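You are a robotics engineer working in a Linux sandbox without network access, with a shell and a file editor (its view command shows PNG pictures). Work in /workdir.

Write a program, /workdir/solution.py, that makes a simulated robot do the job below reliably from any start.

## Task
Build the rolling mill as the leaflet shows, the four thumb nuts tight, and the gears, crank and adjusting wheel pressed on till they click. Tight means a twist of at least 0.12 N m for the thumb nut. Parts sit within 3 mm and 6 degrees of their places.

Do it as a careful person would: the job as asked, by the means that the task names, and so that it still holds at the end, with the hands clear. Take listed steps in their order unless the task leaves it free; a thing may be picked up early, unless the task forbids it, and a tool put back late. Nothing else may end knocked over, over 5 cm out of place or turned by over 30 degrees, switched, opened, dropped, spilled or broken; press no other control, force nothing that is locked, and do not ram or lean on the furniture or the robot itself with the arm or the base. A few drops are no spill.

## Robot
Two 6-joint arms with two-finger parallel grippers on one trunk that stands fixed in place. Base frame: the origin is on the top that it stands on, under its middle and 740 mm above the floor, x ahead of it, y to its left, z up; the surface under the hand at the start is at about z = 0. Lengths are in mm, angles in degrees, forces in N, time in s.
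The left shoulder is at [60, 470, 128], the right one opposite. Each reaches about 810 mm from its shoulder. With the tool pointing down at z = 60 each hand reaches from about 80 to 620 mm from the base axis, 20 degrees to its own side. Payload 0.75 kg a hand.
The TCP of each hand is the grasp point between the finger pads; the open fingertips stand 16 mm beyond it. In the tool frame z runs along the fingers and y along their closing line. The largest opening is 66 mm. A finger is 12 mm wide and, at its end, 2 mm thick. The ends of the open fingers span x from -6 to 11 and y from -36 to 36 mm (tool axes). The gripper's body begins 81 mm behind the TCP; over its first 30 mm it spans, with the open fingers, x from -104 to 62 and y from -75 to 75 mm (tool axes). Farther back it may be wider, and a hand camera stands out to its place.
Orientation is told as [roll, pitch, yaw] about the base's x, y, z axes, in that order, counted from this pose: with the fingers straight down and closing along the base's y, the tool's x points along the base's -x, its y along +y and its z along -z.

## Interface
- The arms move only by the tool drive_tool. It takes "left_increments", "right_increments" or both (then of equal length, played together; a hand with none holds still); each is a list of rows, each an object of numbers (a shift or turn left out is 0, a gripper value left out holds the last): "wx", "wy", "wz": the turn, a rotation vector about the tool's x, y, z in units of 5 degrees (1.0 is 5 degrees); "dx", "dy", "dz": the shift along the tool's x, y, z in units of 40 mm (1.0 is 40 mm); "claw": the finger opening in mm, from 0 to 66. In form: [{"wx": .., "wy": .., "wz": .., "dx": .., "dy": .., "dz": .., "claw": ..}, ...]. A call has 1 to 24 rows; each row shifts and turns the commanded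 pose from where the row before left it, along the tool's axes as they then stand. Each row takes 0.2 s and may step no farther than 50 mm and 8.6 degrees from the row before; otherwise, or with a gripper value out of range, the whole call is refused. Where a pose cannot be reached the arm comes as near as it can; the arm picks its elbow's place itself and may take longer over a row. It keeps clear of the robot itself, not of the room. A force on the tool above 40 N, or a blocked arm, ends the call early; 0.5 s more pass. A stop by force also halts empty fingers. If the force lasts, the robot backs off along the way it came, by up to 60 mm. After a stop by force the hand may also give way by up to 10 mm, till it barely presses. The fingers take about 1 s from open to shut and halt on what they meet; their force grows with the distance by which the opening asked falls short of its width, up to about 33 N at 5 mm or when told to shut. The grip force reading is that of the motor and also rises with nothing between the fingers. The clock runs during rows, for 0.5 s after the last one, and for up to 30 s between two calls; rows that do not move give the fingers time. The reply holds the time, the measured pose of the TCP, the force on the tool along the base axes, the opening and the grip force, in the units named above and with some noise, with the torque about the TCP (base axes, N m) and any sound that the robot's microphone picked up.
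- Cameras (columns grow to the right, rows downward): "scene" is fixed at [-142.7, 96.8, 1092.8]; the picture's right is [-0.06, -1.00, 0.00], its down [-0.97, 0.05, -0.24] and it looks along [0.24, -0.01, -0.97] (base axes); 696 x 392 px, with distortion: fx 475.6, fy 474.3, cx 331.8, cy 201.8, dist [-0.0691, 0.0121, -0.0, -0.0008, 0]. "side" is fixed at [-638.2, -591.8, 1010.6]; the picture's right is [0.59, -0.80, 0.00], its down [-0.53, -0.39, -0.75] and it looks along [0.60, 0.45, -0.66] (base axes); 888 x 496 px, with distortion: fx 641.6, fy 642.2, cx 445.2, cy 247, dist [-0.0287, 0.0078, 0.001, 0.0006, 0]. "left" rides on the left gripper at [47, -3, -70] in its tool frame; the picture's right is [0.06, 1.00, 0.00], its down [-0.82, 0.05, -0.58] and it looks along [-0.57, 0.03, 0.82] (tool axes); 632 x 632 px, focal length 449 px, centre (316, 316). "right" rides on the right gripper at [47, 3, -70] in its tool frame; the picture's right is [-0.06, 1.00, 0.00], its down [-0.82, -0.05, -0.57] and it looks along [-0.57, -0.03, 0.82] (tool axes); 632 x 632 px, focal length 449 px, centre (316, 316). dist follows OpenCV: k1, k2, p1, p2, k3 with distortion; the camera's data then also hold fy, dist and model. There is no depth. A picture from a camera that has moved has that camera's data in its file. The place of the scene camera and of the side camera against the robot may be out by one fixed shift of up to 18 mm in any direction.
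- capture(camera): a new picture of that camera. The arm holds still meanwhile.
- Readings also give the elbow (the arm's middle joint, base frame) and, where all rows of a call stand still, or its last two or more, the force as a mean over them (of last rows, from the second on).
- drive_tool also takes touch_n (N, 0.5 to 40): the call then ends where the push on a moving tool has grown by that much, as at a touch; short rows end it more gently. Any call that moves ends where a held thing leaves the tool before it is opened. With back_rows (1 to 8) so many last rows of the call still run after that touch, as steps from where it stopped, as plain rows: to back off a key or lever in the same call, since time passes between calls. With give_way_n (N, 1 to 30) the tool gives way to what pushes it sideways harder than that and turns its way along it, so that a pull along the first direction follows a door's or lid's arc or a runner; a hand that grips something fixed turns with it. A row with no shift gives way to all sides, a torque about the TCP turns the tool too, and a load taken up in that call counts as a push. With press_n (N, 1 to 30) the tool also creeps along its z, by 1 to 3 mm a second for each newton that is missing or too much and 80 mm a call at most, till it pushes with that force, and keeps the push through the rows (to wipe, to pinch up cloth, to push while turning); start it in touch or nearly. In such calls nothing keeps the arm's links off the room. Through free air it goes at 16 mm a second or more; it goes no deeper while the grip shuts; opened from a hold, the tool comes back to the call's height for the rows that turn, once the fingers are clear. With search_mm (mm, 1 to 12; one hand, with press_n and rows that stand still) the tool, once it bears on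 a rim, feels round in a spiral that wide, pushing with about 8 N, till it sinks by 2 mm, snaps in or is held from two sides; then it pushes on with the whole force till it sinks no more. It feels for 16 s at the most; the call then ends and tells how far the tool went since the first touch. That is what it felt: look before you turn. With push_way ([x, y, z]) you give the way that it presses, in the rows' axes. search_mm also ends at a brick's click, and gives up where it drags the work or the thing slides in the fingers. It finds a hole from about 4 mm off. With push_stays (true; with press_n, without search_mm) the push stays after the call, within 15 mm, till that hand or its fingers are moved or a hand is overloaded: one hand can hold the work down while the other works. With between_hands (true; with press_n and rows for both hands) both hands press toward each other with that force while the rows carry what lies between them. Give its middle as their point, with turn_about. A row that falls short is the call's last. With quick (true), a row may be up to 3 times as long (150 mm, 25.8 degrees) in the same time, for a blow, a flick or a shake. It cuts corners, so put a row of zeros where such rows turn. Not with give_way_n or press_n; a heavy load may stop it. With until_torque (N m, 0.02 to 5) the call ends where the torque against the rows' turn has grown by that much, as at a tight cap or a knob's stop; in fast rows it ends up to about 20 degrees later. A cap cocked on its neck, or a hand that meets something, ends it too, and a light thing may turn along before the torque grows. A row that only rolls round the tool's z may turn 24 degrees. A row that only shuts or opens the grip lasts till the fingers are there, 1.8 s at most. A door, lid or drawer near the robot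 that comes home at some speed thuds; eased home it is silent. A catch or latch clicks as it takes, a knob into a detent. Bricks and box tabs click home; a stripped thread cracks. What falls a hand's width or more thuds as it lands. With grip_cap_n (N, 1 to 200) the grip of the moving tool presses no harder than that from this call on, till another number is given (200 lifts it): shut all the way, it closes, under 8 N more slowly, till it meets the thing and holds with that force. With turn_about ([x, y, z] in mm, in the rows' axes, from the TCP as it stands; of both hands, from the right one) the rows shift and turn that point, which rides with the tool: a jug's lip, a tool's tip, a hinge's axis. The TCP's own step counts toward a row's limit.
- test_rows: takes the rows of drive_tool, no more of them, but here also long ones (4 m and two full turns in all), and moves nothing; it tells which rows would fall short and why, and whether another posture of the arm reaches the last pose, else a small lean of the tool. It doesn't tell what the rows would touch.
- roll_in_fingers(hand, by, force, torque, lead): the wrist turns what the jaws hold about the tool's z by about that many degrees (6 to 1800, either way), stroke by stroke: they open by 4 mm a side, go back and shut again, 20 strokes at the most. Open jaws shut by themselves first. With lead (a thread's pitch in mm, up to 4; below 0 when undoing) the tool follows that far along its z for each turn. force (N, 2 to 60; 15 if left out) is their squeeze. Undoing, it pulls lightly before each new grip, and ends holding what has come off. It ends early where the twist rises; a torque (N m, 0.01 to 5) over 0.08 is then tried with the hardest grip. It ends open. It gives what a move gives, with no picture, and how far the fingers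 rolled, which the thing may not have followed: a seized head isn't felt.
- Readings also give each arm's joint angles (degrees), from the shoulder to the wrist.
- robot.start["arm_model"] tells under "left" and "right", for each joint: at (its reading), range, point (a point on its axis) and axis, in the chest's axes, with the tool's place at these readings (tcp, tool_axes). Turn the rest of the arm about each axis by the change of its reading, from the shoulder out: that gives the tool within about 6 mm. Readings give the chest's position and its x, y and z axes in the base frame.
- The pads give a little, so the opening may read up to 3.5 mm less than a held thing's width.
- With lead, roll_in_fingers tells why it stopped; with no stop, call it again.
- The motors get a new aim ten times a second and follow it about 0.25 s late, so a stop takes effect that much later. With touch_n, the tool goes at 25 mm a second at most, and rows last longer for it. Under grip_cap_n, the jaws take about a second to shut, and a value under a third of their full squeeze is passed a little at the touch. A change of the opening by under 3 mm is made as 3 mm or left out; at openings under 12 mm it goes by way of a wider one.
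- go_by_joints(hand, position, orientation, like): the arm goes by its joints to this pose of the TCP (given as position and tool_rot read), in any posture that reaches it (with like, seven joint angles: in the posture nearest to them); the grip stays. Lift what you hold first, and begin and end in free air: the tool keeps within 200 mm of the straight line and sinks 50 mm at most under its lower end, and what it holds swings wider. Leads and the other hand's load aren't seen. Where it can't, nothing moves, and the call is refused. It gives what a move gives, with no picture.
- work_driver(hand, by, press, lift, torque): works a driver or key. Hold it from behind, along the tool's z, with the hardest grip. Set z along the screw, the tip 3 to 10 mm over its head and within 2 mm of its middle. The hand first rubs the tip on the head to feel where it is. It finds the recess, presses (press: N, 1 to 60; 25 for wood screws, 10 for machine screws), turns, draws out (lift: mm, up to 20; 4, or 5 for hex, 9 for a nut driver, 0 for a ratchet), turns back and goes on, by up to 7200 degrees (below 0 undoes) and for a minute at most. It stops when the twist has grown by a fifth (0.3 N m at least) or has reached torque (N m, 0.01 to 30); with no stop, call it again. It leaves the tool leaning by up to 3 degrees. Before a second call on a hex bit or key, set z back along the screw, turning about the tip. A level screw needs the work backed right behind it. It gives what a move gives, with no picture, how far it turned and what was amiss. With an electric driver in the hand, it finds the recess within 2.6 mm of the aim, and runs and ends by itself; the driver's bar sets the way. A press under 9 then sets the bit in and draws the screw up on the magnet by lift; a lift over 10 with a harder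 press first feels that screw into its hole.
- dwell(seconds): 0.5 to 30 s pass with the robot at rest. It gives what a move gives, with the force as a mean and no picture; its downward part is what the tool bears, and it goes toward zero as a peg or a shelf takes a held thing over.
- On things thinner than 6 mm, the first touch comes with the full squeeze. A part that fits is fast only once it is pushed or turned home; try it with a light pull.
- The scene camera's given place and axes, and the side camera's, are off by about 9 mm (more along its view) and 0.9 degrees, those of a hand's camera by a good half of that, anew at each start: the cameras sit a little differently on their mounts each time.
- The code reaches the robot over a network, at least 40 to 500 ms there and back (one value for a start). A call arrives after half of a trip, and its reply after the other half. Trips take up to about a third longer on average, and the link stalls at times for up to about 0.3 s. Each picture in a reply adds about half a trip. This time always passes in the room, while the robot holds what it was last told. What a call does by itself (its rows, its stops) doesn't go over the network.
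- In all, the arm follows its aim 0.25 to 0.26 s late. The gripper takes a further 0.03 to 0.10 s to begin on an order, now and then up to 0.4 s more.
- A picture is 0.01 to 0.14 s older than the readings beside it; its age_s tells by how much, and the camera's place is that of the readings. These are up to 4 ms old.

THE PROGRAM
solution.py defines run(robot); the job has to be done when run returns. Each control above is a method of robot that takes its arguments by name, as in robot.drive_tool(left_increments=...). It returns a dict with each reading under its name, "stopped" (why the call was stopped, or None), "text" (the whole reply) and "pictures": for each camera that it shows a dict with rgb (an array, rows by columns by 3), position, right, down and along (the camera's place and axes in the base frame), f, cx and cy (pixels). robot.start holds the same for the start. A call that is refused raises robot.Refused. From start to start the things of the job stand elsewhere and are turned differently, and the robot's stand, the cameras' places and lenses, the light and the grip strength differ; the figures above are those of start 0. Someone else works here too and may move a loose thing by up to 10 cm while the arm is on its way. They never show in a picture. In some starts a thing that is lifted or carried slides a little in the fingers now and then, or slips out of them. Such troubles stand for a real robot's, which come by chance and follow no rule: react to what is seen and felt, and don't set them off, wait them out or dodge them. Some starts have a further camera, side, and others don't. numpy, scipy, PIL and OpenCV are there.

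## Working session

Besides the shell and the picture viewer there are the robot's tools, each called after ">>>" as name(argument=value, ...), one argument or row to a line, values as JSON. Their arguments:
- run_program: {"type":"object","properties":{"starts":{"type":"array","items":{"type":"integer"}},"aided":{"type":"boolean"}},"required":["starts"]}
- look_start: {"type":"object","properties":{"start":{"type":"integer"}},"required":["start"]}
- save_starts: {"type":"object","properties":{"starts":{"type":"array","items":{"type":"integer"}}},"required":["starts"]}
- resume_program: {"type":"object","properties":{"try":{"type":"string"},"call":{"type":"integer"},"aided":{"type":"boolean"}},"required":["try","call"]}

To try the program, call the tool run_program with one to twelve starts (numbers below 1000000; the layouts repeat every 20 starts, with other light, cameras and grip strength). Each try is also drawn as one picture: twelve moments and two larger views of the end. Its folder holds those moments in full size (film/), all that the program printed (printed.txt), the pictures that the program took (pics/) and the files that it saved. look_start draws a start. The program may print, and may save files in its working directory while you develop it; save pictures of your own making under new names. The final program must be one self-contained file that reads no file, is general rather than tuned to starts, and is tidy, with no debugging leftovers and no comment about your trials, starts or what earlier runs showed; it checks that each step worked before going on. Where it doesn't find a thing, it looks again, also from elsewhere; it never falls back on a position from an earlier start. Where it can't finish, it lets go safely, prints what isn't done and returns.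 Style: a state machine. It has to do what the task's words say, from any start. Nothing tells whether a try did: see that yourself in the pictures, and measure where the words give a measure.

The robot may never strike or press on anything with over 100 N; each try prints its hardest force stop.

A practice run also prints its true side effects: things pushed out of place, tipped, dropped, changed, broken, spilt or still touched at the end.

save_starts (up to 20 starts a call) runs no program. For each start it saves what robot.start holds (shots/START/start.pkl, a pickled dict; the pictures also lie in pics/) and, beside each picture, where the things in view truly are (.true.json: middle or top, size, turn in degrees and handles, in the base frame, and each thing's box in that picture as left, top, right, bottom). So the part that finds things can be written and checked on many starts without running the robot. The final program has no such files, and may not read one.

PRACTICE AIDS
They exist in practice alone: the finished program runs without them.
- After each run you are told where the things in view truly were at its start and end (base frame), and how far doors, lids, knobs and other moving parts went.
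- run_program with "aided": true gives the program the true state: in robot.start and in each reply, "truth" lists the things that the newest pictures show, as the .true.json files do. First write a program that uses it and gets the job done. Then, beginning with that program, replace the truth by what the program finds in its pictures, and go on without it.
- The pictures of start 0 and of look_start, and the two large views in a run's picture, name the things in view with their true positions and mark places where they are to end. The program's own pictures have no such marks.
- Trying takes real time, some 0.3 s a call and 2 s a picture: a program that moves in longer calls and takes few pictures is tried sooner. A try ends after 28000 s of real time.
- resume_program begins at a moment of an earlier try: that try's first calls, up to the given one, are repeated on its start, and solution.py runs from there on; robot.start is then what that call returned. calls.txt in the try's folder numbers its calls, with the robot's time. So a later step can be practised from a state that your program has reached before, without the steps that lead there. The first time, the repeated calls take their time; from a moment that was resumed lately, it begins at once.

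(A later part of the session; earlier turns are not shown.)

```bash
cd /workdir; cat src/90_machine.py | tail -n +251
```

```text
        self.origin = min(places, key=lambda place: self.awkwardness(hand, [raised(place @ grip, z) for z in (6, 42)], hand.width))
        return self.put_down

    # -------- states: building it in

    def carry(self):
        """Takes the part to just before its place."""
        bench, hand = self.bench, self.hand
        self.seat, self.rounds = self.best_seat(hand, inverse(self.part.local))[1], 0
        bench.travel(hand, bench.roomiest(hand, [self.before_seat(self.step.reach + spare) for spare in (28, 22, 16, 11, 6)]))
        return self.align

    def align(self):
        """Lines the part up as it advances to just before its guide."""
        hand, stroke = self.hand, self.step.stroke
        for tries_left in (3, 2, 1, 0):
            for gaps in ((78, 56, 36, 22, 16, 12), (9, 6, 3.5, 1.2)):
                self.watch()
                hand.creep([self.before_seat(stroke + gap) for gap in gaps if stroke + gap < self.off_seat()[2] - 1])
            if np.hypot(*self.off_seat()[:2]) < 1.1 or not tries_left:
                return self.insert
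            hand.glide(self.before_seat(stroke + 20), step=8, learn=0)

    def insert(self):
        """Slides the part along its guide to its seat."""
        hand, step = self.hand, self.step
        hand.feed(self.before_seat(step.stroke - 4 if step.manner == "screw" else step.early), self.way)
        if step.manner == "press" and hand.clicked:
            return self.press
        self.watch()
        depth, state = {"screw": (step.stroke + 2, self.screw), "press": (5, self.press)}.get(
            step.manner, (step.early + 4, self.release))
        if self.off_seat()[2] < depth:
            return self.shift_grip if step.kind is GEAR else state
        if step.manner == "press" and self.rounds < 3:
            return self.wriggle
        raise Setback(f"the {step.kind.name} is held up on its way in")

    def wriggle(self):
        """Frees a part that sticks on its shaft: pushes straight, then leans to each side in turn."""
        height, self.rounds = self.off_seat()[2], self.rounds + 1
        for force in ((0, 0, -2), (0, 0, -4), (2, 0, -5), (-2, 0, -5), (0, 2, -5), (0, -2, -5)):
            self.lean(force)
            if self.hand.clicked or self.off_seat()[2] < height - 2.5:
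                self.lean((0, 0, 0))
                return self.insert
        self.hand.relax()
        raise Setback(f"the {self.step.kind.name} sticks on its shaft")

    def shift_grip(self):
        """Moves the fingertips from a gear's rim to its face, where they neither slip nor meet the blocks."""
        hand, height = self.hand, self.off_seat()[2]
        hand.relax()
        hand.grip(HOLDS[GEAR].width + 8)
        self.part.local = self.part.local @ shift(z=HOLDS[GEAR].tip - GEAR_FACE)
        hand.glide(self.before_seat(height + 19), step=6, learn=0)
        hand.creep([self.before_seat(height + gap) for gap in (14, 10, 6.5, 3.5)])
        hand.grip(HUB_WIDTH + 2.5)
        hand.feed(self.before_seat(0), self.way)
        return self.press

    def press(self):
        """Pushes harder and harder till the part clicks home, but not on once the mill gives way."""
        hand = self.hand
        for force in range(2, 40, 2):
            off = self.off_seat()
            if hand.clicked or -hand.felt @ self.way > HARDEST_PUSH or off[2] < -4.5 or np.hypot(*off[:2]) > 9:
                break
            self.lean((0, 0, -force))
        hand.relax()
        self.fast = hand.clicked
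        if not self.fast:
            raise Setback(f"the {self.part.kind.name} does not click")
        return self.release

    def screw(self):
        """Leaves the nut to its thread."""
        self.hand.bear(1.5 * self.way)
        self.part.attach(self.bench.frame, self.seat @ shift(z=self.off_seat()[2]), SEATED_DOUBT)
        self.hand.held = None
        return self.stroke

    def stroke(self):
        """Turns the nut till the wrist is at its end or the nut binds; slowly where it may."""
        hand, self.rounds = self.hand, self.rounds + 1
        if self.rounds > 16:
            self.rounds = 0
            raise Setback("the thumb nut does not come tight")
        pace = 8 if self.off_seat()[2] < 2.4 else 24
        self.bound = "torque" in (hand.roll(self.sweep(hand)[1] - hand.rolled, pace, until_torque=BINDING) or "")
        return self.lift

    def lift(self):
        """Opens the fingers and takes them up off the nut."""
        hand = self.hand
        hand.grip(HOLDS[NUT].width + 12)
        hand.rest()
        hand.glide(raised(hand.tool.pose, 16), learn=0)
        hand.tool.fade(0.7, 0.5 * SLACK_DOUBT)
        return self.regrip

    def regrip(self):
        """Rolls the hand back above the nut, sees how far that has got, and takes it again."""
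        bench, hand = self.bench, self.hand
        bench.travel(hand, self.before_nut(22), claw=HOLDS[NUT].width + 12)
        view = bench.view(hand)
        self.part.fade(1.0, spread(0.1, 0.1, 1.5, 0.1, 0.1, 0))
        bench.sight_mill(view, hand)
        if not bench.sight(view, hand, self.part, 9 * SEATED_DOUBT) or np.hypot(*self.off_seat()[:2]) > 3:
            return self.check
        hand.creep([self.before_nut(height) for height in (15, 8, 3.5, 0)])
        hand.grip(0)
        if not self.gripped:
            raise Setback("the thumb nut is not between the fingers")
        return self.tighten if self.bound else self.stroke

    def tighten(self):
        """Twists a nut that has bound as hard as the pads can, which they do only as they climb a ridge of it."""
        hand, proofs = self.hand, 0
        for _ in range(14):
            hand.roll(4.5, 2)
            proofs += hand.twist > TIGHT
            self.fast = proofs > 1 and self.off_seat()[2] < 3
            if self.fast:
                return self.release
        return self.stroke

    def release(self):
        """Lets go of the part, and backs the fingers off along its guide."""
        hand, part, step = self.hand, self.part, self.step
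        height = self.off_seat()[2]
        if hand.held:
            if step.manner != "press":
                hand.relax()
            stays = step.manner in ("screw", "press") and not self.fast
            part.attach(self.bench.frame, self.seat @ shift(z=height * stays), SEATED_DOUBT)
        hand.held, part.fallen = None, False
        hand.grip(HOLDS[part.kind].width + 10)
        hand.glide(shift(*-max(step.reach + 8 - height, 20) * self.way) @ hand.tool.pose)
        hand.tool.fade(0.7, 0.5 * SLACK_DOUBT)
        return self.check

    def check(self):
        """Sees that the part sits in its place; a click or a tight twist counts for more than a poor picture."""
        part, manner = self.part, self.step.manner
        self.hand.grip(66)
        seen = self.bench.inspect(self.hand, part, 9 * SEATED_DOUBT) and self.off_seat()[2] > -6
        off, (across, along) = self.off_seat(), LEEWAY[manner]
        placed = seen and np.hypot(*off[:2]) < across and abs(off[2]) < along
        if self.fast:
            if not placed:
                part.attach(self.bench.frame, self.seat, SEATED_DOUBT)
        elif not seen:
            raise self.lost("is not seen in its place")
        elif not placed or manner in ("screw", "press"):
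            raise Setback(f"the {part.kind.name} is not home")
        part.built_in, self.setbacks, self.tried = manner != "rest", 0, []
        self.steps.pop(0)
        return self.choose

    def finish(self):
        self.bench.park(self.hand)
        print("The rolling mill is built.")

    # -------- states: setbacks

    def recover(self):
        """Backs the hand off; then goes on with the part that it still holds, or sees where that has got to."""
        bench, hand, part = self.bench, self.hand, self.part
        hand.rest()
        if hand.held and self.guided:
            self.fast = self.step.manner == "press" and hand.clicked
            if self.fast or not self.gripped:
                return self.release
        if hand.held and not self.gripped:
            hand.held = None
            bench.forget(part)
        if hand.held is None and hand.width < 60:
            hand.grip(min(max(hand.width, 22) + 10, 66))
        if hand.held and self.guided:
            hand.glide(self.before_seat(self.step.reach + 12), step=6, learn=0)
        elif hand.tool.pose[2, 3] < 220:
            hand.glide(shift(*25 * (-hand.tool.pose[:3, 2])) @ hand.tool.pose)
        if not self.surveyed:
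            return self.survey
        unsure = bench.frame_moved
        if unsure:
            bench.calibrate(hand)
        if hand.held and self.grip.righting:
            return self.set_upright
        if hand.held:
            return self.carry if self.setbacks % 3 else self.put_down
        if self.guided and self.step.manner == "screw" and not self.fast:
            return self.regrip
        return self.check if self.guided and (unsure or self.fast) else self.search

    def put_down(self):
        """Sets the held part on its new place, or back where it came from."""
        hand, part, up = self.hand, self.part, self.lift_way
        place = self.origin @ inverse(part.local)
        self.bench.travel(hand, shift(*36 * up) @ place)
        hand.creep([shift(*height * up) @ place for height in (24, 14)])
        hand.feed(shift(*-2 * up) @ place, -up)
        hand.relax()
        hand.grip(min(hand.width + 12, 66))
        hand.held = None
        part.attach(None, self.origin, RESTING_DOUBT)
        if part.fallen:
            self.bench.forget(part)
        hand.glide(shift(*40 * up) @ place)
        return self.search

    def give_up(self):
        """Lets go safely, takes the hand clear, and tells what is left to do."""
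        hand = self.hand
        hand.rest()
        with contextlib.suppress(Setback, self.robot.Refused):
            if hand.held and self.gripped:
                if self.guided:
                    hand.glide(self.before_seat(self.step.reach + 12), step=6, learn=0)
                self.put_down()
        with contextlib.suppress(Setback, self.robot.Refused):
            hand.grip(min(hand.width + 12, 66))
            hand.glide(hand.tool.pose @ shift(z=-25))
            self.bench.park(hand)
        left = [step.kind.name for step in self.steps if step.manner != "rest"]
        print("Not done: " + ", ".join(left) if left else "The rolling mill is built, but the arm is not parked.")


def run(robot):
    assembly = Assembly(robot)
    assembly.run(assembly.survey)
```

```bash
cd /workdir; cat src/70_bench.py src/80_steps.py
```

```text
# ---------------------------------------------------------------- the bench: looking and getting about

RESTING_DOUBT = spread(4, 4, 0.4, 0.15, 0.15, 6)
STRAY_DOUBT = spread(4, 4, 3, 1.5, 1.5, 6)
PUSHED_DOUBT = spread(7, 7, 0, 0, 0, 7)
MARGIN = 14.0
ELBOW_ROOM = 552.0
DETOURS = (0, 35), (0, 80), (0, 140), (50, 20), (60, 90), (130, 60), (130, 140)
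WORK_AREA = (-100, -440), (440, 440)
CLEARINGS = (330, -440), (390, -430), (450, -430)  # free bench for the right hand, mirrored for the left
LOOKOUTS = [np.array([x, y, 10.0]) for x in (90, 260) for y in (-330, -150, 150, 330)]
STOCK = {BEARING: 2, SPACER: 2, PRESSURE: 2, YOKE: 1, CRANK: 1, NUT: 4, WHEEL: 1, GEAR: 2, GROOVED: 1, PLAIN: 1}
TRAYS = {"left": (BEARING, SPACER, PRESSURE, YOKE), "right": (CRANK, NUT, WHEEL, GEAR, GROOVED, PLAIN)}
TRAY_RIMS = {YOKE: tray_shape(-94, 94, -212, 45), CRANK: tray_shape(-54, 174, -90, 227)}  # in a packed part's axes
USUAL_HEADINGS = range(-114, -65, 6)


def fixtures():
    """The robot's mast and arm bases, and the room that is left to the leaflet and the walls."""
    mast, bases, room = Shape(), Shape(), Shape()
    mast.rods += [(2, np.array([5.0, 0, 0]), 55, 55), (2, np.array([0.0, 0, 55]), 70, 42)]
    mast.rods += [(2, np.array([-0.25 * (z - 125), 0, z]), 50, 34) for z in range(125, 500, 50)]
    for y in (-470, 470):
        bases.rods += [(2, np.array([60.0, y, 0]), 25, 100), (2, np.array([60.0, y, 25]), 140, 60)]
    for z in range(0, 250, 25):
        room.solid((330 + 0.42 * z, -230, z), (480, 300, z + 25))
    room.solid((-200, 575, 0), (700, 700, 900))
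    room.solid((580, -700, 0), (700, 700, 900))
    return mast, bases, room


def viewpoint(target, distance, bearing, tilt=0.0):
    """The tool's pose from which the camera sees `target` just beyond the fingertips, looking toward `bearing`."""
    sight = apply(LENS, distance * unit(np.array([0, -0.2, 1])))
    return shift(*target) @ turn(Z, bearing) @ turn(Y, -tilt) @ DOWNWARD @ shift(*-sight)


class Bench:
    """The things on the bench, and the two hands that look at them and move among them."""

    def __init__(self, robot):
        self.belief = Belief()
        self.hands = {side: Hand(robot, side, self.belief) for side in ("left", "right")}
        self.fixtures = fixtures()
        self.frame, self.frame_moved = None, False
        self.things, self.trays = [], {}
        self.last_lost, self.tumbled = None, False

    def view(self, hand, shot=None):
        return hand.view(*(shot or hand.photo()))

    def stage(self, view, hand, but=None):
        """Tells a view where its camera is now believed to be, and what stands in the way."""
        view.pose = hand.camera.pose
        view.standing = self.solids([but])

    def solids(self, but=()):
        return [(thing.kind.shape, thing.pose) for thing in self.things if thing not in but] + list(self.trays.items())

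    def sight(self, view, hand, thing, stray=None):
        """Finds a thing near where it is expected and learns from it; None if the view doesn't show that place.

        With the doubt `stray`, it is also sought where it may have got to by a push or a slip.
        """
        self.stage(view, hand, thing)
        _, known, noise = self.belief.relation(hand.camera, thing)
        doubt = known + noise + spread(0.3, 0.3, 0.3, 0.1, 0.1, 0.1)
        fit = view.locate(thing.kind.shape, thing.pose, doubt)
        if fit.seen < 100:
            return None
        if stray is not None:
            other = view.locate(thing.kind.shape, thing.pose, doubt + stray)
            if other.seen > 100 and other.score > max(fit.score + 2.6 / np.sqrt(other.seen), thing.kind.least - 0.1):
                thing.fade(1.0, stray)
                fit = other
        found = bool(fit.score > thing.kind.least - (0.25 if thing is hand.held else 0.12))
        if found:
            self.belief.learn(hand.camera, thing, fit)
        return found

    def sight_mill(self, view, hand):
        """Learns from the frame and from what is built into it."""
        found = [self.sight(view, hand, self.frame, 0.3 * PUSHED_DOUBT)] * 2
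        found += [self.sight(view, hand, thing) for thing in self.things if thing.built_in]
        self.frame_moved = found.count(False) > found.count(True)
        if self.frame_moved:
            raise Setback("the mill is not where it was")

    def inspect(self, hand, thing, stray):
        """Whether a thing on the mill is found, from where the hand is or else from another side."""
        target = thing.pose[:3, 3]
        for swing in (None, 0, 50, -50):
            shot = hand.photo() if swing is None else self.look_from(hand, target, 210, self.bearing(hand, target) + swing, 10)
            if shot is not None:
                view = self.view(hand, shot)
                self.sight_mill(view, hand)
                if self.sight(view, hand, thing, stray):
                    return True
        return False

    def discover(self, view, hand, kinds, level, headings, doubt):
        """Admits the parts that a view shows and that are still missing, each as the kind that fits it best."""
        self.stage(view, hand)
        found = []
        for kind in filter(self.missing, kinds):
            angles = [angle for angle in headings if angle < min(headings) + max(kind.period, 1)]
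            for pose in view.search(kind, *WORK_AREA, level, angles, 3 + 2 * STOCK[kind]):
                rates = carried(inverse(pose)) @ self.belief.rates(hand.camera)
                fit = view.locate(kind.shape, pose, doubt + rates @ self.belief.doubt @ rates.T)
                if fit.seen > 120 and view.bears_out(kind, fit):
                    found.append((kind, fit))
        taken = self.solids()
        for kind, fit in sorted(found, key=lambda entry: -entry[1].score * entry[1].seen ** 0.1):
            core = apply(fit.pose, kind.shape.core)
            if all(shape.distance(apply(inverse(pose), core)).min() > 0 for shape, pose in taken):
                taken.append((kind.shape, fit.pose))
                if self.missing(kind):
                    self.things.append(Thing(self.belief, kind))
                    self.place(hand, self.things[-1], fit, level, doubt)

    def place(self, hand, thing, fit, level, doubt):
        """Takes a thing to rest on a level, where a fit has it."""
        pose = shift(*fit.pose[:2, 3], level + thing.kind.rest) @ turn(Z, heading(fit.pose))
        thing.attach(None, pose, doubt + spread(30, 30, 0, 0, 0, 0))
        self.belief.learn(hand.camera, thing, fit)

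    def forget(self, thing):
        """Counts a part as missing; unless it stood on the bench, it may have tumbled."""
        if thing in self.things:
            self.things.remove(thing)
            self.last_lost = np.r_[thing.pose[:2, 3], 10]
            self.tumbled |= thing.fallen or thing.parent is not None

    def loose(self, kind):
        return [thing for thing in self.things if thing.kind is kind and not thing.built_in]

    def missing(self, kind):
        return STOCK[kind] - sum(thing.kind is kind for thing in self.things)

    def clearances(self, hand, postures, hull, but=None):
        """For each posture, how far a hull stays from each obstacle."""
        chains = [hand.joints.chain(posture + hand.joints.local) for posture in postures]
        points, radii = np.array([apply(chain[-1], hull[:, :3]) for chain in chains]), hull[:, 3]
        columns = [[ELBOW_ROOM - chain[2][1, 3] for chain in chains], np.min(points[..., 2] - radii, axis=1) - TRAY_FLOOR]
        for shape, pose in [(shape, np.eye(4)) for shape in self.fixtures] + self.solids([hand.held, but]):
            columns.append(np.min(shape.distance(apply(inverse(pose), points)) - radii, axis=1))
        return np.column_stack(columns)

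    def crowding(self, hand, pose, hull=None, but=None):
        """How badly a pose falls short of keeping clear of everything; infinite if it can't be reached."""
        posture = hand.posture(pose)
        if posture is None:
            return np.inf
        gaps = self.clearances(hand, [posture], hand.hull() if hull is None else hull, but)
        return np.sum(np.maximum(MARGIN - gaps, 0) ** 2)

    def roomiest(self, hand, poses):
        """The first of some poses that keeps clear, else the least crowded."""
        return min(poses, key=lambda pose: self.crowding(hand, pose))

    def route(self, hand, goal):
        """Postures from here to a pose, along the shortest of many detours that keeps clear."""
        first, last, hull = hand.wanted, hand.posture(goal), hand.hull()
        if last is None:
            raise Setback(f"a pose is out of the {hand.side} arm's reach")
        needed = np.minimum(self.clearances(hand, [first, last], hull).min(axis=0) - 1, MARGIN)
        stops = [first]
        for share, (ahead, up) in itertools.product((0, 0.15, 0.35, 0.6, 0.85, 1), DETOURS):
            posture = first + share * (last - first)
            stops.append(hand.posture(shift(ahead, 0, up) @ hand.pose_at(posture), posture))
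        stops = [posture for posture in stops if posture is not None] + [last]
        poses, end = [hand.pose_at(posture) for posture in stops], len(stops) - 1

        @functools.cache
        def leg(a, b):
            gap, angle = apart(poses[a], poses[b])
            count = int(max(gap / 24, angle / 7, np.abs(stops[b] - stops[a]).max() / 7)) + 1
            path = list(np.linspace(stops[a], stops[b], count + 1)[1:])
            return np.maximum(needed - self.clearances(hand, path, hull).min(axis=0), 0).sum(), path

        ways = [list(zip((0, *via), (*via, end))) for count in range(3) for via in itertools.combinations(range(1, end), count)]
        ways.sort(key=lambda way: sum(np.linalg.norm((poses[a] - poses[b])[:3, 3]) + 10 for a, b in way))
        way = next((way for way in ways if all(leg(a, b)[0] == 0 for a, b in way)), None)
        way = way or min(ways, key=lambda way: sum(leg(a, b)[0] for a, b in way))
        return [posture for a, b in way for posture in leg(a, b)[1]]

    def travel(self, hand, goal, claw=None):
        if hand.adrift:
            hand.resume()
        path = self.route(hand, goal)
        hand.steer(path, claw)
        if min(abs(posture[4]) for posture in path) < 30:
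            hand.settle()

    def bearing(self, hand, target):
        return np.degrees(np.arctan2(*(target - hand.joints.shoulder)[1::-1]))

    def park(self, hand):
        self.travel(hand, shift(310, -400 * hand.joints.sign, 230) @ DOWNWARD)

    def look_from(self, hand, target, distance, bearing, tilt=0.0):
        """A picture of a place from a given side; None where the hand can't go."""
        pose = viewpoint(target, distance, bearing, tilt)
        if self.crowding(hand, pose) > 0:
            return None
        self.travel(hand, pose)
        return hand.photo()

    def find_frame(self, view, hand):
        """Finds the frame in a view of an arm whose errors are still unknown."""
        self.stage(view, hand, self.frame)
        fits = []
        for pose in view.search(PLINTH, (30, -140), (330, 170), 0, range(-180, 0, 6), 6):
            rates = carried(inverse(pose)) @ self.belief.rates(hand.camera)
            doubt = RESTING_DOUBT + rates @ self.belief.doubt @ rates.T
            rough = view.fit(PLINTH.shape, pose, doubt, blurs=(10, 8, 6, 5, 4, 3, 2, 2))
            fits.append(view.fit(FRAME.shape, pose, doubt, rough.pose, blurs=(6, 5, 4, 3, 2, 1.5, 1, 1, 0.8)))
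        best = max(fits, key=lambda fit: fit.score, default=None)
        if best is None or best.score < 0.5 or best.seen < 600:
            return False
        if self.frame is None:
            self.frame, self.frame_moved = Thing(self.belief, FRAME), True
            self.things.append(self.frame)
        if self.frame_moved:
            self.place(hand, self.frame, best, 0, spread(0, 0, 0.3, 0.1, 0.1, 20))
        else:
            self.belief.learn(hand.camera, self.frame, best)
        self.frame_moved = False
        return True

    def calibrate(self, hand):
        """Looks at the frame from several sides, which tells its place and the arm's errors."""
        target, sightings = np.array([165.0, 25, 50]), 0
        for distance, swing, tilt in ((310, 0, 0), (280, 0, 25), (250, -35, -10), (250, 35, -10), (230, -75, 0),
                                      (230, 75, 0), (200, 0, 12)):
            shot = self.look_from(hand, target, distance, self.bearing(hand, target) + swing, tilt)
            if shot is None:
                continue
            if not hand.mounted and hand.held is None:
                hand.find_mount(shot[0])
            view = self.view(hand, shot)
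            if (sightings and self.sight(view, hand, self.frame)) or self.find_frame(view, hand):
                target, sightings = apply(self.frame.pose, 65 * Z), sightings + 1
        if sightings < 3:
            raise Setback(f"the {hand.side} camera does not find the frame")

    def take_stock(self, hand):
        """Looks over a hand's tray till its parts are all found."""
        side = -hand.joints.sign
        for x, bearing in ((100, 0), (190, 0), (200, -35 * side), (90, -60 * side)):
            shot = self.look_from(hand, np.array([x, 235 * side, 15]), 270, bearing, -22)
            if shot is None:
                continue
            view = self.view(hand, shot)
            for thing in self.things:
                self.sight(view, hand, thing)
            self.discover(view, hand, TRAYS[hand.side], TRAY_FLOOR, USUAL_HEADINGS, RESTING_DOUBT)
            self.find_trays(view)
            if not any(map(self.missing, TRAYS[hand.side])):
                break

    def find_trays(self, view):
        """Admits each tray whose rim a view shows round the parts that are packed in it."""
        for kind, shape in TRAY_RIMS.items():
            for part in self.loose(kind) if shape not in self.trays else ():
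                fit = view.fit(shape, raised(part.pose, -TRAY_FLOOR), spread(1.5, 1.5, 0.3, 0.1, 0.1, 0.7))
                if fit.seen > 800 and fit.score > 0.4:
                    self.trays[shape] = fit.pose

    def lookouts(self):
        """Places to look for missing parts, beginning where the last one went missing."""
        if self.last_lost is None:
            return LOOKOUTS
        return sorted(LOOKOUTS + [self.last_lost], key=lambda spot: np.linalg.norm(spot - self.last_lost))

    def overlook(self, hand, spot, sides, distances, tilt):
        """A view of a spot from the first of some sides that is free, with the known things brought up to date."""
        for swing, distance in itertools.product(sides, distances):
            shot = self.look_from(hand, spot, distance, self.bearing(hand, spot) + swing, tilt)
            if shot is not None:
                view = self.view(hand, shot)
                for thing in list(self.things):
                    knocked = self.tumbled and thing is not self.frame and not thing.built_in
                    found = self.sight(view, hand, thing, thing.lying(PUSHED_DOUBT) if knocked else None)
                    if found is False and knocked and tilt < 0:
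                        self.forget(thing)
                self.stage(view, hand)
                return view
        return None

    def look_for_strays(self, hand, spot, attempt):
        """Looks for missing parts round a spot, however they are turned, from a side that changes with each attempt."""
        view = self.overlook(hand, spot, np.roll([0, 40, -40, 80, -80], 1 - max(attempt, 1)), (270, 330), -22)
        if view is not None and not self.tumbled:
            self.discover(view, hand, STOCK, TRAY_FLOOR / 2, range(-180, 180, 6), STRAY_DOUBT)
        if view is not None and (self.tumbled or attempt > 1):
            view.mute()
            for kind in filter(self.missing, STOCK):
                fits = refine(view, kind, rummage(view, kind, spot, 150, 60))
                for pose in distinct(kind, [fit.pose for fit in fits if fit.score > kind.least - 0.05], 3, 1):
                    view.standing = self.solids()
                    if self.missing(kind) and possible(view, kind, pose):
                        self.examine(view, hand, kind, pose)

    def examine(self, first, hand, kind, guess):
        """Looks from several sides at what may be a fallen part, and admits it as it lies in all the views."""
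        spot, views, poses = apply(guess, kind.shape.middle), [first], [guess] + flipped(kind, guess)
        for sides in ((-75, -45, -110), (0, 15, -15), (75, 45, 110)):
            view = self.overlook(hand, spot, sides, (190, 230, 280), 8)
            if view is not None:
                view.mute()
                fits = refine(view, kind, poses + rummage(view, kind, spot, 24, 15))
                views, poses = [view] + views, poses + distinct(kind, [fit.pose for fit in fits], 3, 3)
        fits = max((agree(views[::-1], kind, pose) for pose in poses), key=lambda fits: sum(fit.merit for fit in fits))
        if fits and np.average([fit.score for fit in fits], weights=[fit.seen for fit in fits]) > kind.least:
            part = Thing(self.belief, kind)
            part.attach(None, tidied(kind, fits[-1].pose), 2 * BETWEEN_VIEWS)
            part.fallen = True
            self.things.append(part)
# ---------------------------------------------------------------- the leaflet

@dataclasses.dataclass
class Grip:
    """The tool's pose in a part's axes, the part's width there, and whether it serves only to set the part upright."""
    pose: np.ndarray
    width: float
    righting: bool = False


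@dataclasses.dataclass
class Hold:
    """How a kind of part is gripped: its width, the fingertips' height on it, and the tool's possible turns."""
    width: float
    tip: float
    bearings: tuple = (0,)
    pitches: tuple = (0,)

    def grips(self):
        """The tool's poses in the part's axes."""
        return [shift(z=self.tip + 4.2 * abs(np.sin(np.radians(pitch)))) @ turn(Z, bearing) @ turn(Y, pitch)
                @ DOWNWARD @ shift(-PAD, 0, -FINGERTIP) for bearing, pitch in itertools.product(self.bearings, self.pitches)]


HOLDS = {BEARING: Hold(18, 4, (90,)), SPACER: Hold(18, 16.5, (90,)), PRESSURE: Hold(18, 12, (90,)), YOKE: Hold(30, 2),
         PLAIN: Hold(32, -5, (180,)), GROOVED: Hold(32, -5, (180,)), NUT: Hold(21, 2.5),
         GEAR: Hold(32, 1.3, pitches=(14, 20, 27, 34)), CRANK: Hold(HUB_WIDTH, 3, (180, 162, 198), (14, 20, 27, 34)),
         WHEEL: Hold(44, 13, pitches=(0, -12, -22, 12, 22))}


def round_nips(middle, width):
    return [(shift(*middle) @ turn(Z, angle), width) for angle in range(0, 180, 15)]


def block_nips(height):
    return [(shift(z=height / 2), 60)] + [(shift(0, y, height / 2) @ way, width) for y in (-13, 13)
                                          for way, width in ((turn(Z, 90), 18), (turn(X, 90), height))]


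# The places at which the fingers can take a part that has fallen over: they close along y, on so wide a piece.
NIPS = {BEARING: block_nips(20), SPACER: block_nips(33), PRESSURE: block_nips(21),
        YOKE: [(shift(x, 0, 6), width) for x, width in ((-40, 60), (0, 30), (40, 60))],
        PLAIN: [(shift(), 32)], GROOVED: [(shift(), 32)], NUT: round_nips((0, 0, 7), 21) + [(shift(z=7) @ turn(X, 90), 14)],
        GEAR: round_nips((0, 0, 5), 32), WHEEL: round_nips((0, 0, 18), 44) + round_nips((0, 0, 6), 20),
        CRANK: round_nips((0, 0, 7), HUB_WIDTH) + round_nips((46.8, 0, 30), 15.6)}


def righting_grips(part):
    """The grips on a fallen part that come from above."""
    for (nip, width), pitch, roll in itertools.product(NIPS[part.kind], range(0, 360, 12), (0, 180)):
        grip = nip @ turn(Y, pitch) @ turn(Z, roll) @ shift(-PAD, 0, 3 - FINGERTIP)
        if tilt_of(part.pose @ grip) > 128:
            yield Grip(grip, width, True)


def best_rest(kind, grip):
    """The most upright pose on the origin in which a grip can set a part down, and how much work that leaves."""
    options = []
    for pitch in range(-46, 39, 6):
        pose = kind.shape.grounded(turn(Y, pitch) @ DOWNWARD @ inverse(grip))
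        tilt, height = tilt_of(pose), apply(pose, kind.shape.middle)[2]
        tips = apply(pose @ grip, FINGER[1:3])[:, 2].min()
        options.append((700 * round(tilt / 90) + 0.4 * wrapped(tilt, 90) ** 2 + 12 * height + 40 * min(tips - 1, 0) ** 2
                        + 0.02 * pitch ** 2, pose))
    return min(options, key=lambda option: option[0])


def rise(tool):
    """The most upward way that runs between the fingers."""
    return unit(Z - tool[2, 1] * tool[:3, 1])


@dataclasses.dataclass(eq=False)
class Step:
    """A part goes along its own -z to a seat in the frame's axes, where it is laid, screwed, pressed or handed over.

    It is guided over the last `stroke` of that way, is clear of everything at `reach`, and is let
    go `early` where the fingers have no room to go on.
    """
    kind: Kind
    side: str
    seat: np.ndarray
    stroke: float
    reach: float
    early: float = 0.0
    manner: str = "lay"


def over_posts(kind, x, level, early=0.0):
    return Step(kind, "left", shift(x, 0, level), POST_TOP - level, POST_TOP - level, early)


def into_bearings(kind, level):
    return Step(kind, "right", shift(z=level), 16, POST_TOP + 16 - level)


def onto_thread(x, y):
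    return Step(NUT, "right" if x > 0 else "left", shift(x, y, NUT_SEAT), POST_TOP - NUT_SEAT, 15, manner="screw")


def onto_shaft(kind, start, tip, level):
    return Step(kind, "right", shift(start, 0, level) @ turn(Y, 90), tip - start, tip - start, manner="press")


def handover(side):
    """Rests a nut on the yoke, where both hands reach it."""
    return Step(NUT, side, shift(25, 0, YOKE_TOP), 0, 22, manner="rest")


def leaflet():
    return [over_posts(BEARING, 40, 50), over_posts(BEARING, -40, 50), into_bearings(PLAIN, LOWER_AXIS),
            over_posts(SPACER, 40, 70, 1.0), over_posts(SPACER, -40, 70, 1.0), into_bearings(GROOVED, UPPER_AXIS),
            over_posts(PRESSURE, 40, 103, 4.5), over_posts(PRESSURE, -40, 103, 4.5), over_posts(YOKE, 0, 124),
            *(onto_thread(x, y) for x, y in POSTS),
            onto_shaft(GEAR, 51, 81.5, LOWER_AXIS), onto_shaft(GEAR, 51, 64.7, UPPER_AXIS),
            onto_shaft(CRANK, 65, 81.5, LOWER_AXIS), Step(WHEEL, "right", shift(z=144), 12, 12, manner="press")]


def alike(kind):
    """The turns about its z that leave a part as it was."""
    return [turn(Z, angle) for angle in range(0, 360, int(kind.period) or 15)]
```

```bash
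cd /workdir; cat src/60_hand.py src/55_joints.py src/50_belief.py src/45_fallen.py
```

```text
# ---------------------------------------------------------------- one arm with its gripper and camera

LENS = shift(47, 0, -70) @ turn(Y, -35.1) @ turn(Z, 90)
LENS_SKEW = 3.43
MOUNT_DOUBT = spread(4, 4, 7, 0.5, 0.5, 0.5)
SLACK_DOUBT = spread(0.5, 0.5, 0.5, 0.12, 0.12, 0.12)
FINGERTIP, PAD = 17.0, 3.0
# A finger's corners: far side at the root, both ends of the tip, and the outer edge that faces the camera.
FINGER = np.array([(-23.6, 6.2, -44), (-1.1, -0.1, 17.6), (7.6, -0.1, 17.6), (8.7, 1.9, 17.6), (15, 15.8, -14)])
BODY = np.array([(x, y, -98, 20) for x in (-18, 8) for y in range(-58, 59, 29)]
                + [(0, 0, -135, 40), (0, 0, -170, 38), (0, 0, -205, 45), (-55, 0, -118, 26), (-88, 0, -118, 30),
                   (49, 0, -72, 14)])
HAND_WEIGHT = 4.6
HELD_UP, BLOCKED = 12.0, 18.0
LEAST_PLAY = np.array([0.23, 0.12, 0.1, 0.08, 0.1, 0.25])


class Setback(Exception):
    """A step did not go as planned."""


def finger_corners(width):
    return [(FINGER + [0, width / 2, 0]) * [1, side, 1] for side in (-1, 1)]


class Hand:
    """Moves an arm so that its true pose, not just its command, gets where it is wanted."""

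    def __init__(self, robot, side, belief):
        self.robot, self.side = robot, side
        sign = 1 if side == "right" else -1
        self.joints = Joints(belief, sign)
        self.tool = Node(belief, self.joints, np.eye(4), SLACK_DOUBT)
        self.camera = Node(belief, self.tool, turn(Z, sign * LENS_SKEW) @ LENS, MOUNT_DOUBT)
        self.held = None
        self.heard = ""
        self.mounted = False
        self.note(robot.start)
        self.last_look = self.joints.read
        # A joint is commanded beyond where it is wanted: by its sag, by the `slack` of its friction, by a learned `lead`.
        self.slack, self.lead = np.zeros(6), np.zeros(6)
        self.rest()

    def note(self, reply):
        """Takes in the readings of a reply."""
        angles = np.delete(reply[self.side + "_joint angles"], 2)
        pose = shift(*reply[self.side + "_position"])
        pose[:3, :3] = Rotation.from_euler("xyz", reply[self.side + "_tool_rot"], degrees=True).as_matrix()
        self.joints.read = self.refined(angles, pose @ DOWNWARD)
        self.width = reply[self.side + "_grip_width"]
        self.felt = np.array(reply[self.side + "_wrist_force"])
        self.twist = -np.array(reply[self.side + "_wrist_torque"]) @ (pose @ DOWNWARD)[:3, 2]
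        self.listen(reply)
        return reply

    def listen(self, reply):
        self.heard += "".join(line for line in reply["text"].splitlines() if "heard" in line)

    @property
    def clicked(self):
        return "snap" in self.heard or "click" in self.heard

    def refined(self, angles, pose):
        """Joint readings, made as fine as the reading of the tool's pose."""
        now = self.joints.place(angles)
        scale = np.array([1, 1, 1, 2, 2, 2])
        rates = scale[:, None] * (carried(inverse(now)) @ self.joints.screws(angles))
        return angles + np.linalg.solve(rates.T @ rates + 0.02 * np.eye(6), rates.T @ (scale * to_twist(inverse(now) @ pose)))

    def posture(self, pose, like=None):
        """The readings at which the tool truly has a pose; None where it can't get there."""
        target = pose @ inverse(self.tool.local)
        angles = self.joints.solve(target, False)
        if angles is None:
            return None
        if like is not None:
            angles = self.joints.nearest(target, like)
        elif abs(angles[3]) > 90:
            angles = self.joints.solve(target, True)
        angles = angles - self.joints.local
        free = np.all((angles > JOINT_RANGE[0] + 3) & (angles < JOINT_RANGE[1] - 3)) and angles[2] > 22
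        return angles if free else None

    def pose_at(self, posture):
        return self.joints.place(posture + self.joints.local) @ self.tool.local

    def hull(self, width=None):
        """Balls (middle and radius, in the tool's axes) that cover the hand and what it holds."""
        points = []
        for corners in finger_corners(self.width if width is None else width):
            points += [np.linspace(corners[a], corners[b], 6) for a, b in ((1, 0), (3, 4))]
        if self.held is not None:
            edges = self.held.kind.shape.table[:, :3]
            points.append(apply(self.held.local, edges[::len(edges) // 40]))
        points = np.vstack(points)
        return np.vstack([BODY, np.column_stack([points, np.ones(len(points))])])

    def sag(self, posture):
        weight = 0 if self.held is None else self.held.kind.weight
        return self.joints.yielding(posture, -HAND_WEIGHT * Z, 100) + self.joints.yielding(posture, -weight * Z - self.force)

    def play(self, posture):
        """How far each joint's command may stray before the joint follows it."""
        return LEAST_PLAY + 0.6 * np.abs(self.joints.yielding(posture, -HAND_WEIGHT * Z, 100))

    def rest(self):
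        """Where the command is no longer known, takes it to be the one that holds the arm as it stands."""
        self.wanted, self.force, self.adrift = self.joints.read, np.zeros(3), True
        self.aim = self.joints.place(self.wanted - self.sag(self.wanted) + self.slack + self.lead)

    def resume(self):
        """Lifts the arm a little by an order that is not relative, so that its command is known again."""
        angles = self.posture(raised(self.tool.pose, 8), self.joints.read)
        if angles is None:
            angles = self.joints.read
        slack = np.clip(angles - self.joints.read, -self.play(angles), self.play(angles))
        command = angles - self.sag(angles) + slack
        aim = self.joints.place(command)
        orientation = Rotation.from_matrix((aim @ DOWNWARD)[:3, :3]).as_euler("xyz", degrees=True)
        with contextlib.suppress(self.robot.Refused):
            self.note(self.robot.go_by_joints(hand=self.side, position=aim[:3, 3].tolist(),
                                              orientation=orientation.tolist(), like=np.insert(command, 2, 0).tolist()))
            self.aim, self.wanted, self.slack, self.lead, self.adrift = aim, angles, slack, np.zeros(6), False
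            self.catch_up()

    def send(self, rows, **options):
        """Plays rows, and tells why they were cut short, if they were."""
        for first in range(0, len(rows), 24):
            reply = self.note(self.robot.drive_tool(**{self.side + "_increments": rows[first:first + 24]}, **options))
            if reply["stopped"] or "out of reach" in reply["text"]:
                self.rest()
                return reply["stopped"] or "out of reach"
        return None

    def drive(self, rows):
        stop = self.send(rows)
        if stop:
            raise Setback(f"the {self.side} arm was stopped: {stop}")

    @property
    def rolled(self):
        return self.joints.sign * self.joints.read[5]

    def roll(self, angle, pace, **options):
        """Rolls the hand round what is between its pads, so many degrees a row."""
        count = int(abs(angle) / pace) + 1
        stop = self.send([{"wz": float(angle) / count / 5}] * count, turn_about=[PAD, 0, 0], **options)
        self.rest()
        return stop

    def rows_to(self, posture):
        """The rows that command the arm on to a posture."""
        self.wanted = posture
        aim = self.joints.place(posture - self.sag(posture) + self.slack + self.lead)
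        gap, angle = apart(self.aim, aim)
        count = int(max(gap / 49, angle / 8.4)) + 1
        rows = []
        for pose in [between(self.aim, aim, (k + 1) / count) for k in range(count)]:
            twist = to_twist(inverse(self.aim) @ pose) / [40, 40, 40, 5, 5, 5]
            rows.append(dict(zip(("dx", "dy", "dz", "wx", "wy", "wz"), twist.tolist())))
            self.aim = pose
        return rows

    def steer(self, postures, claw=None, learn=1.0):
        """Plays a path, and learns a share of how far the joints trail at its end."""
        rows = []
        for posture in postures:
            play = self.play(posture)
            self.slack = np.clip(self.slack + 2 * (posture - self.wanted), -play, play)
            rows += self.rows_to(posture)
        if claw is not None:
            rows[0]["claw"] = float(claw)
        self.drive(rows + [{}])
        self.catch_up(learn)

    def settle(self):
        """Waits for the hand, which drifts on unread for a while after the wrist has been nearly straight."""
        self.note(self.robot.dwell(seconds=3.5))
        self.catch_up()

    def catch_up(self, share=1.0):
        trail = share * (self.wanted - self.joints.read)
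        self.lead, self.wanted = np.clip(self.lead + trail, -4, 4), self.wanted - trail

    def glide(self, goal, step=15, claw=None, learn=1.0):
        """Goes straight to a pose."""
        start = self.pose_at(self.wanted)
        gap, angle = apart(start, goal)
        count = int(max(gap / step, angle / 6)) + 1
        postures = [self.wanted]
        for k in range(count):
            postures.append(self.posture(between(start, goal, (k + 1) / count), postures[-1]))
            if postures[-1] is None:
                raise Setback(f"a pose is out of the {self.side} arm's reach")
        self.steer(postures[1:], claw, learn)

    def creep(self, goals):
        """Steps through poses in free air.  The joints stick at rest, so only a steady advance homes in on a line."""
        for goal in goals:
            self.glide(goal, learn=0.6)
            if -self.felt @ goal[:3, 2] > BLOCKED:
                raise Setback(f"something is in the {self.side} hand's way")

    def feed(self, goal, way):
        """Goes to a pose along a direction, in touch with a guide, till it is there or held up."""
        left = (goal - self.pose_at(self.wanted))[:3, 3] @ way
        for step in itertools.chain((2.5, 2.5, 5), itertools.repeat(12)):
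            left -= np.clip(left - 1, 2.5, step)
            self.glide(shift(*-left * way) @ goal, step=4, learn=0)
            if -self.felt @ way > HELD_UP or (goal - self.tool.pose)[:3, 3] @ way < 1 or left < -9:
                return

    def bear(self, force, posture=None):
        """Presses with a force, in a posture or else where it has got to."""
        before, rows = self.force, []
        for self.force in np.linspace(before, force, 4)[1:]:
            rows += self.rows_to(self.joints.read if posture is None else posture)
        self.drive(rows + [{}, {}])

    def relax(self):
        self.bear(np.zeros(3))

    def grip(self, width):
        self.drive([{"claw": float(width)}, {}])

    def photo(self):
        """A picture of this hand's camera, and the joint readings that go with it."""
        reply = self.robot.capture(camera=self.side)
        self.listen(reply)
        picture = reply["pictures"][self.side]
        pose = shift(*picture["position"])
        pose[:3, :3] = Rotation.from_matrix(np.column_stack([picture[way] for way in ("right", "down", "along")])).as_matrix()
        self.joints.read = self.refined(self.joints.read, pose @ inverse(turn(Z, self.joints.sign * LENS_SKEW) @ LENS))
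        return picture, self.joints.read

    def view(self, picture, read):
        """A picture as a view from where the camera is believed to have been, with the fingers masked."""
        kept = np.exp(-np.abs(read - self.last_look).sum() / 80)
        self.joints.read = self.last_look = read
        self.tool.local = from_twist(kept * to_twist(self.tool.local))
        self.tool.fade(kept, (1 - kept ** 2) * SLACK_DOUBT)
        view = View(picture, self.camera.pose)
        for corners, side in zip(finger_corners(self.width), (-1, 1)):
            outline = view.project(apply(self.tool.pose, np.vstack([corners, corners[-1] + [0, side * 80, 0]])))
            below = [[outline[-1, 0], 1500], outline[0] + 3 * (outline[0] - outline[1])]
            polygon = np.vstack([outline, below]).astype(np.int32)
            cv2.fillPoly(view.blind, [polygon], 1)
            cv2.polylines(view.blind, [polygon], True, 1, 9)
        return view

    def find_mount(self, picture):
        """Learns from the outline of the open fingers how the camera sits on the gripper."""
        fingers = Shape(2.0)
        for corners in finger_corners(self.width):
            for a, b in ((0, 1), (1, 2), (3, 4)):
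                fingers.line(corners[a], corners[b])
        view = View(picture, self.camera.pose)
        _, known, noise = self.tool.belief.relation(self.camera, self.tool)
        starts = [self.tool.pose @ shift(*offset) for offset in itertools.product((-9, 0, 9), repeat=3)]
        rough = max((view.locate(fingers, start, 0.5 * (known + noise)) for start in starts), key=lambda fit: fit.score)
        fit = view.fit(fingers, self.tool.pose, known + noise, rough.pose, (1.5, 1, 1, 0.8))
        self.mounted = fit.score > 0.68
        if self.mounted:
            self.tool.belief.learn(self.camera, self.tool, fit)


# ---------------------------------------------------------------- the arms' kinematics
# A posture is the six angles waist, shoulder, elbow, forearm roll, wrist pitch and wrist roll.

UPPER_ARM = np.array([59.55, 0, 300.0])
FOREARM, HAND_LENGTH = 300.0, 199.7
JOINT_RANGE = np.array([[-175, -104, 2, -175, -105, -175], [175, 70, 178, 175, 126, 175]])
STIFFNESS = np.array([0.75, 2.4, 2.4, 0.2, 0.65, 0.2])  # N m a degree
DOWNWARD = turn(Y, 180)


class Joints(Node):
    """An arm's joints: their readings, and the offsets by which the true angles differ from them."""

    def __init__(self, belief, sign):
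        super().__init__(belief, None, np.zeros(6), spread(*[2.5] * 6))
        self.sign = sign
        self.shoulder = np.array([60, -470 * sign, 128.0])
        self.axes = [sign * Z, Y, Y, sign * X, Y, sign * X]
        self.read = np.zeros(6)

    def chain(self, angles):
        """The pose of each joint's link, and last the tool's."""
        links = [shift(*self.shoulder), np.eye(4), shift(*UPPER_ARM) @ turn(Y, -90), shift(FOREARM), np.eye(4), np.eye(4)]
        poses = [np.eye(4)]
        for link, axis, angle in zip(links, self.axes, angles):
            poses.append(poses[-1] @ link @ turn(axis, angle))
        return poses[1:] + [poses[-1] @ shift(HAND_LENGTH) @ turn(Y, 90)]

    def place(self, angles):
        return self.chain(angles)[-1]

    def solve(self, pose, wrist_up):
        """The angles that put the tool at a pose, with the wrist bent down or up; None beyond reach."""
        wrist = apply(pose, -HAND_LENGTH * Z) - self.shoulder
        out, span, upper = np.hypot(*wrist[:2]), np.linalg.norm(wrist), np.linalg.norm(UPPER_ARM)
        cosine = (upper ** 2 + span ** 2 - FOREARM ** 2) / (2 * upper * span)
        if abs(cosine) > 1:
            return None
        lean = np.arctan2(out, wrist[2]) - np.arccos(cosine)
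        waist, shoulder, slope = np.degrees([
            np.arctan2(wrist[1], wrist[0]), lean - np.arctan2(UPPER_ARM[0], UPPER_ARM[2]),
            np.arctan2(upper * np.cos(lean) - wrist[2], out - upper * np.sin(lean))])
        rest = turn(Y, -slope) @ turn(Z, -waist) @ pose @ turn(Y, -90)
        bend = -1 if wrist_up else 1
        roll, pitch, spin = np.degrees([
            np.arctan2(bend * rest[1, 0], -bend * rest[2, 0]), bend * np.arccos(np.clip(rest[0, 0], -1, 1)),
            np.arctan2(bend * rest[0, 1], bend * rest[0, 2])])
        return np.array([self.sign * waist, shoulder, slope - shoulder + 90, self.sign * roll, pitch, self.sign * spin])

    def nearest(self, pose, like):
        """Of the angles that put the tool at a pose, those nearest to `like`; None beyond reach."""
        both = [self.solve(pose, wrist_up) for wrist_up in (False, True)]
        return None if both[0] is None else min(both, key=lambda angles: np.abs(angles - like).sum())

    def screws(self, angles):
        """The twist in the base frame that one degree of each joint gives the tool."""
        return np.column_stack([carried(link) @ np.r_[0, 0, 0, axis] for link, axis in zip(self.chain(angles), self.axes)])

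    def yielding(self, angles, force, behind=0.0):
        """By how much the joints give way to a force that acts so far behind the TCP."""
        point = apply(self.place(angles), -behind * Z)
        return np.r_[np.degrees(force), cross(point, force)] @ self.screws(angles) / 1000 / STIFFNESS

    @property
    def pose(self):
        return self.place(self.read + self.local)

    def own_rates(self):
        return self.screws(self.read + self.local)

    def nudge(self, twist):
        self.local = self.local + twist


# ---------------------------------------------------------------- what is believed

PICTURE_DOUBT = spread(0.15, 0.15, 0.25, 0.05, 0.05, 0.05)


class Belief:
    """A Kalman filter over a tree of poses: joints, tools, cameras, the frame and its parts."""

    def __init__(self):
        self.nodes = []
        self.doubt = np.zeros((0, 0))

    def enlist(self, node):
        self.nodes.append(node)
        self.doubt = np.pad(self.doubt, (0, 6))
        return slice(len(self.doubt) - 6, len(self.doubt))

    def rates(self, node):
        """How the state's errors move a node, as a twist in the base frame."""
        rates = np.zeros((6, len(self.doubt)))
        while node is not None:
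            rates[:, node.slot] = node.own_rates()
            node = node.parent
        return rates

    def relation(self, camera, node):
        """The rates of a node's pose as a camera sees it, and the doubt of that pose and of a picture of it."""
        rates = carried(inverse(node.pose)) @ (self.rates(node) - self.rates(camera))
        lens = carried(inverse(node.pose) @ camera.pose)
        return rates, rates @ self.doubt @ rates.T, lens @ PICTURE_DOUBT @ lens.T

    def learn(self, camera, node, fit):
        """Takes in what a fit tells about a node and the camera that saw it."""
        rates, known, noise = self.relation(camera, node)
        surprise = fit.pull - fit.information @ to_twist(inverse(fit.pose) @ node.pose)
        gain = self.doubt @ rates.T @ np.linalg.inv(np.eye(6) + fit.information @ (known + noise))
        change = gain @ surprise
        self.doubt = self.doubt - gain @ fit.information @ rates @ self.doubt
        self.doubt = (self.doubt + self.doubt.T) / 2
        for each in self.nodes:
            each.nudge(change[each.slot])


class Node:
    """A pose that is known only roughly, relative to a parent (None for the base frame)."""

    def __init__(self, belief, parent, local, doubt):
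        self.belief = belief
        self.slot = belief.enlist(self)
        self.attach(parent, local, doubt)

    def attach(self, parent, local, doubt):
        self.parent, self.local = parent, local
        self.fade(0.0, doubt)

    def fade(self, kept, doubt):
        """Keeps only a share of what is known about this node, and adds a doubt."""
        self.belief.doubt[self.slot] *= kept
        self.belief.doubt[:, self.slot] *= kept
        self.belief.doubt[self.slot, self.slot] += doubt

    @property
    def pose(self):
        return self.local if self.parent is None else self.parent.pose @ self.local

    def own_rates(self):
        return carried(self.pose)

    def nudge(self, twist):
        self.local = self.local @ from_twist(twist)


class Thing(Node):
    """The frame or one of its parts."""

    def __init__(self, belief, kind):
        super().__init__(belief, None, np.eye(4), np.zeros((6, 6)))
        self.kind = kind
        self.built_in = self.fallen = False

    def lying(self, doubt):
        """A doubt in the base frame's axes, in the thing's own."""
        back = np.kron(np.eye(2), self.pose[:3, :3].T)
        return back @ doubt @ back.T


# ---------------------------------------------------------------- finding a part that lies anyhow

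LEANS = [turn(Y, angle) for angle in range(0, 181, 45)] + [turn(X, 90), turn(X, -90)]
ATTITUDES = [turn(Z, angle) @ lean for lean in LEANS for angle in range(0, 360, 10)]
FLIPS = [turn(Y, 90), turn(Y, 180), turn(Y, -90), turn(Z, 180)]
PATCH = np.array([(0, 0, 10)] + [(7 * np.cos(angle), 7 * np.sin(angle), 10) for angle in range(6)])
TUMBLED_DOUBT = spread(8, 8, 8, 15, 15, 15)
BETWEEN_VIEWS = spread(1.5, 1.5, 1.5, 1, 1, 1)


def distinct(kind, ranked, most, crowd):
    """The first few of some poses that differ from each other, and no more than `crowd` at one place."""
    poses, middles = [], np.zeros((0, 3))
    for pose in ranked:
        middle = apply(pose, kind.shape.middle)
        gaps = np.linalg.norm(middles - middle, axis=1)
        turns = (pose[:3, :3].T @ poses[index][:3, :3] for index in np.flatnonzero(gaps < 6))
        if np.sum(gaps < 15) < crowd and all(t[2, 2] < 0.94 or (kind.period >= 180 and abs(t[0, 0]) < 0.94) for t in turns):
            poses, middles = poses + [pose], np.vstack([middles, middle])
            if len(poses) == most:
                break
    return poses


def ledges(view, spot, reach):
    """Points round a spot, on the bench and on top of things, where a part could have come to rest."""
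    def grid(low, high, level):
        return np.array([(x, y, level) for x in np.arange(low[0], high[0], 3) for y in np.arange(low[1], high[1], 3)])

    points = [grid(spot - reach, spot + reach, TRAY_FLOOR)]
    for shape, pose in view.standing:
        points += [apply(pose, grid(low - 9, high + 9, high[2])) for low, high in shape.boxes]
    points = np.vstack(points)
    return points[np.linalg.norm((points - spot)[:, :2], axis=1) < reach]


def rummage(view, kind, spot, reach, most):
    """Rough poses of a part that may lie in any attitude near a spot."""
    shape, points = kind.shape, ledges(view, spot, reach)
    points = points[view.coloured(kind.colour, points[:, None] + PATCH)]
    points = points[~view.hidden(points + 10 * Z)]
    rests = [shape.grounded(attitude) for attitude in ATTITUDES if tilt_of(attitude) < kind.steepest]
    tiles, scores = np.round((points - spot)[:, :2] / 100), np.zeros((len(rests), len(points)))
    for tile in np.unique(tiles, axis=0):
        here = np.all(tiles == tile, axis=1)
        middle = points[here].mean(axis=0)
        steps = points[here] - middle
        for row, rest in zip(scores, rests):
            pose = shift(*middle) @ rest
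            edges = shape.outline(view.eye(pose))
            row[here] = view.scan(shape, pose, edges, np.hstack([steps @ pose[:3, :3], 0 * steps]), 70) * len(edges[2]) ** 0.3
    order = np.unravel_index(np.argsort(-scores, axis=None)[:6000], scores.shape)
    return distinct(kind, (shift(*points[column]) @ rests[row] for row, column in zip(*order)), most, 5)


def possible(view, kind, pose):
    """Whether a part could lie so: above the bench, clear of the other things, and of its colour."""
    core = apply(pose, kind.shape.core)
    return (tilt_of(pose) < kind.steepest and kind.shape.lowest(pose) > -7 and view.coloured(kind.colour, core)
            and all(shape.distance(apply(inverse(other), core)).min() > -2 for shape, other in view.standing))


def flipped(kind, pose, twists=()):
    """A pose's quarter and half turns about the part's middle, and small twists of it."""
    middle = shift(*kind.shape.middle)
    return [pose @ middle @ change @ inverse(middle) for change in FLIPS + [from_twist(twist) for twist in twists]]


def refine(view, kind, poses):
    """Fits begun from rough poses, and then again and again from turns of the best ones; the best first."""
    fits = []
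    for twists in np.split(DRAWS[:32] * [1.5, 1.5, 1.5, 14, 14, 14], 4):
        tried = (view.fit(kind.shape, pose, TUMBLED_DOUBT, blurs=(4, 3, 2.5, 2, 1.5, 1, 1, 0.8)) for pose in poses)
        fits += [fit for fit in tried if fit.seen > 60 and possible(view, kind, fit.pose)]
        fits.sort(key=lambda fit: -fit.merit)
        poses = [other for pose in distinct(kind, [fit.pose for fit in fits], 5, 2) for other in flipped(kind, pose, twists)]
    return fits


def agree(views, kind, pose):
    """The fits that several views make of one pose, each held to what the others have told."""
    doubt, fits = 0.4 * TUMBLED_DOUBT, {}
    for view in views * 2:
        fit = view.locate(kind.shape, pose, doubt)
        if fit.seen > 60:
            fits[view], pose = fit, fit.pose
            doubt = np.linalg.inv(np.linalg.inv(doubt) + fit.information) + BETWEEN_VIEWS
    sound = sum(possible(view, kind, fit.pose) for view, fit in fits.items())
    return list(fits.values()) if sound > len(fits) / 2 and len(fits) > 1 else []


def tidied(kind, pose):
    """A fitted pose without a roller's meaningless roll, and without a tilt that is only the fit's error."""
    level = shift(*pose[:3, 3]) @ turn(Z, heading(pose))
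    if kind in (PLAIN, GROOVED):
        return level @ turn(Y, -np.degrees(np.arcsin(pose[2, 0])))
    return level if tilt_of(pose) < 5 else pose
```

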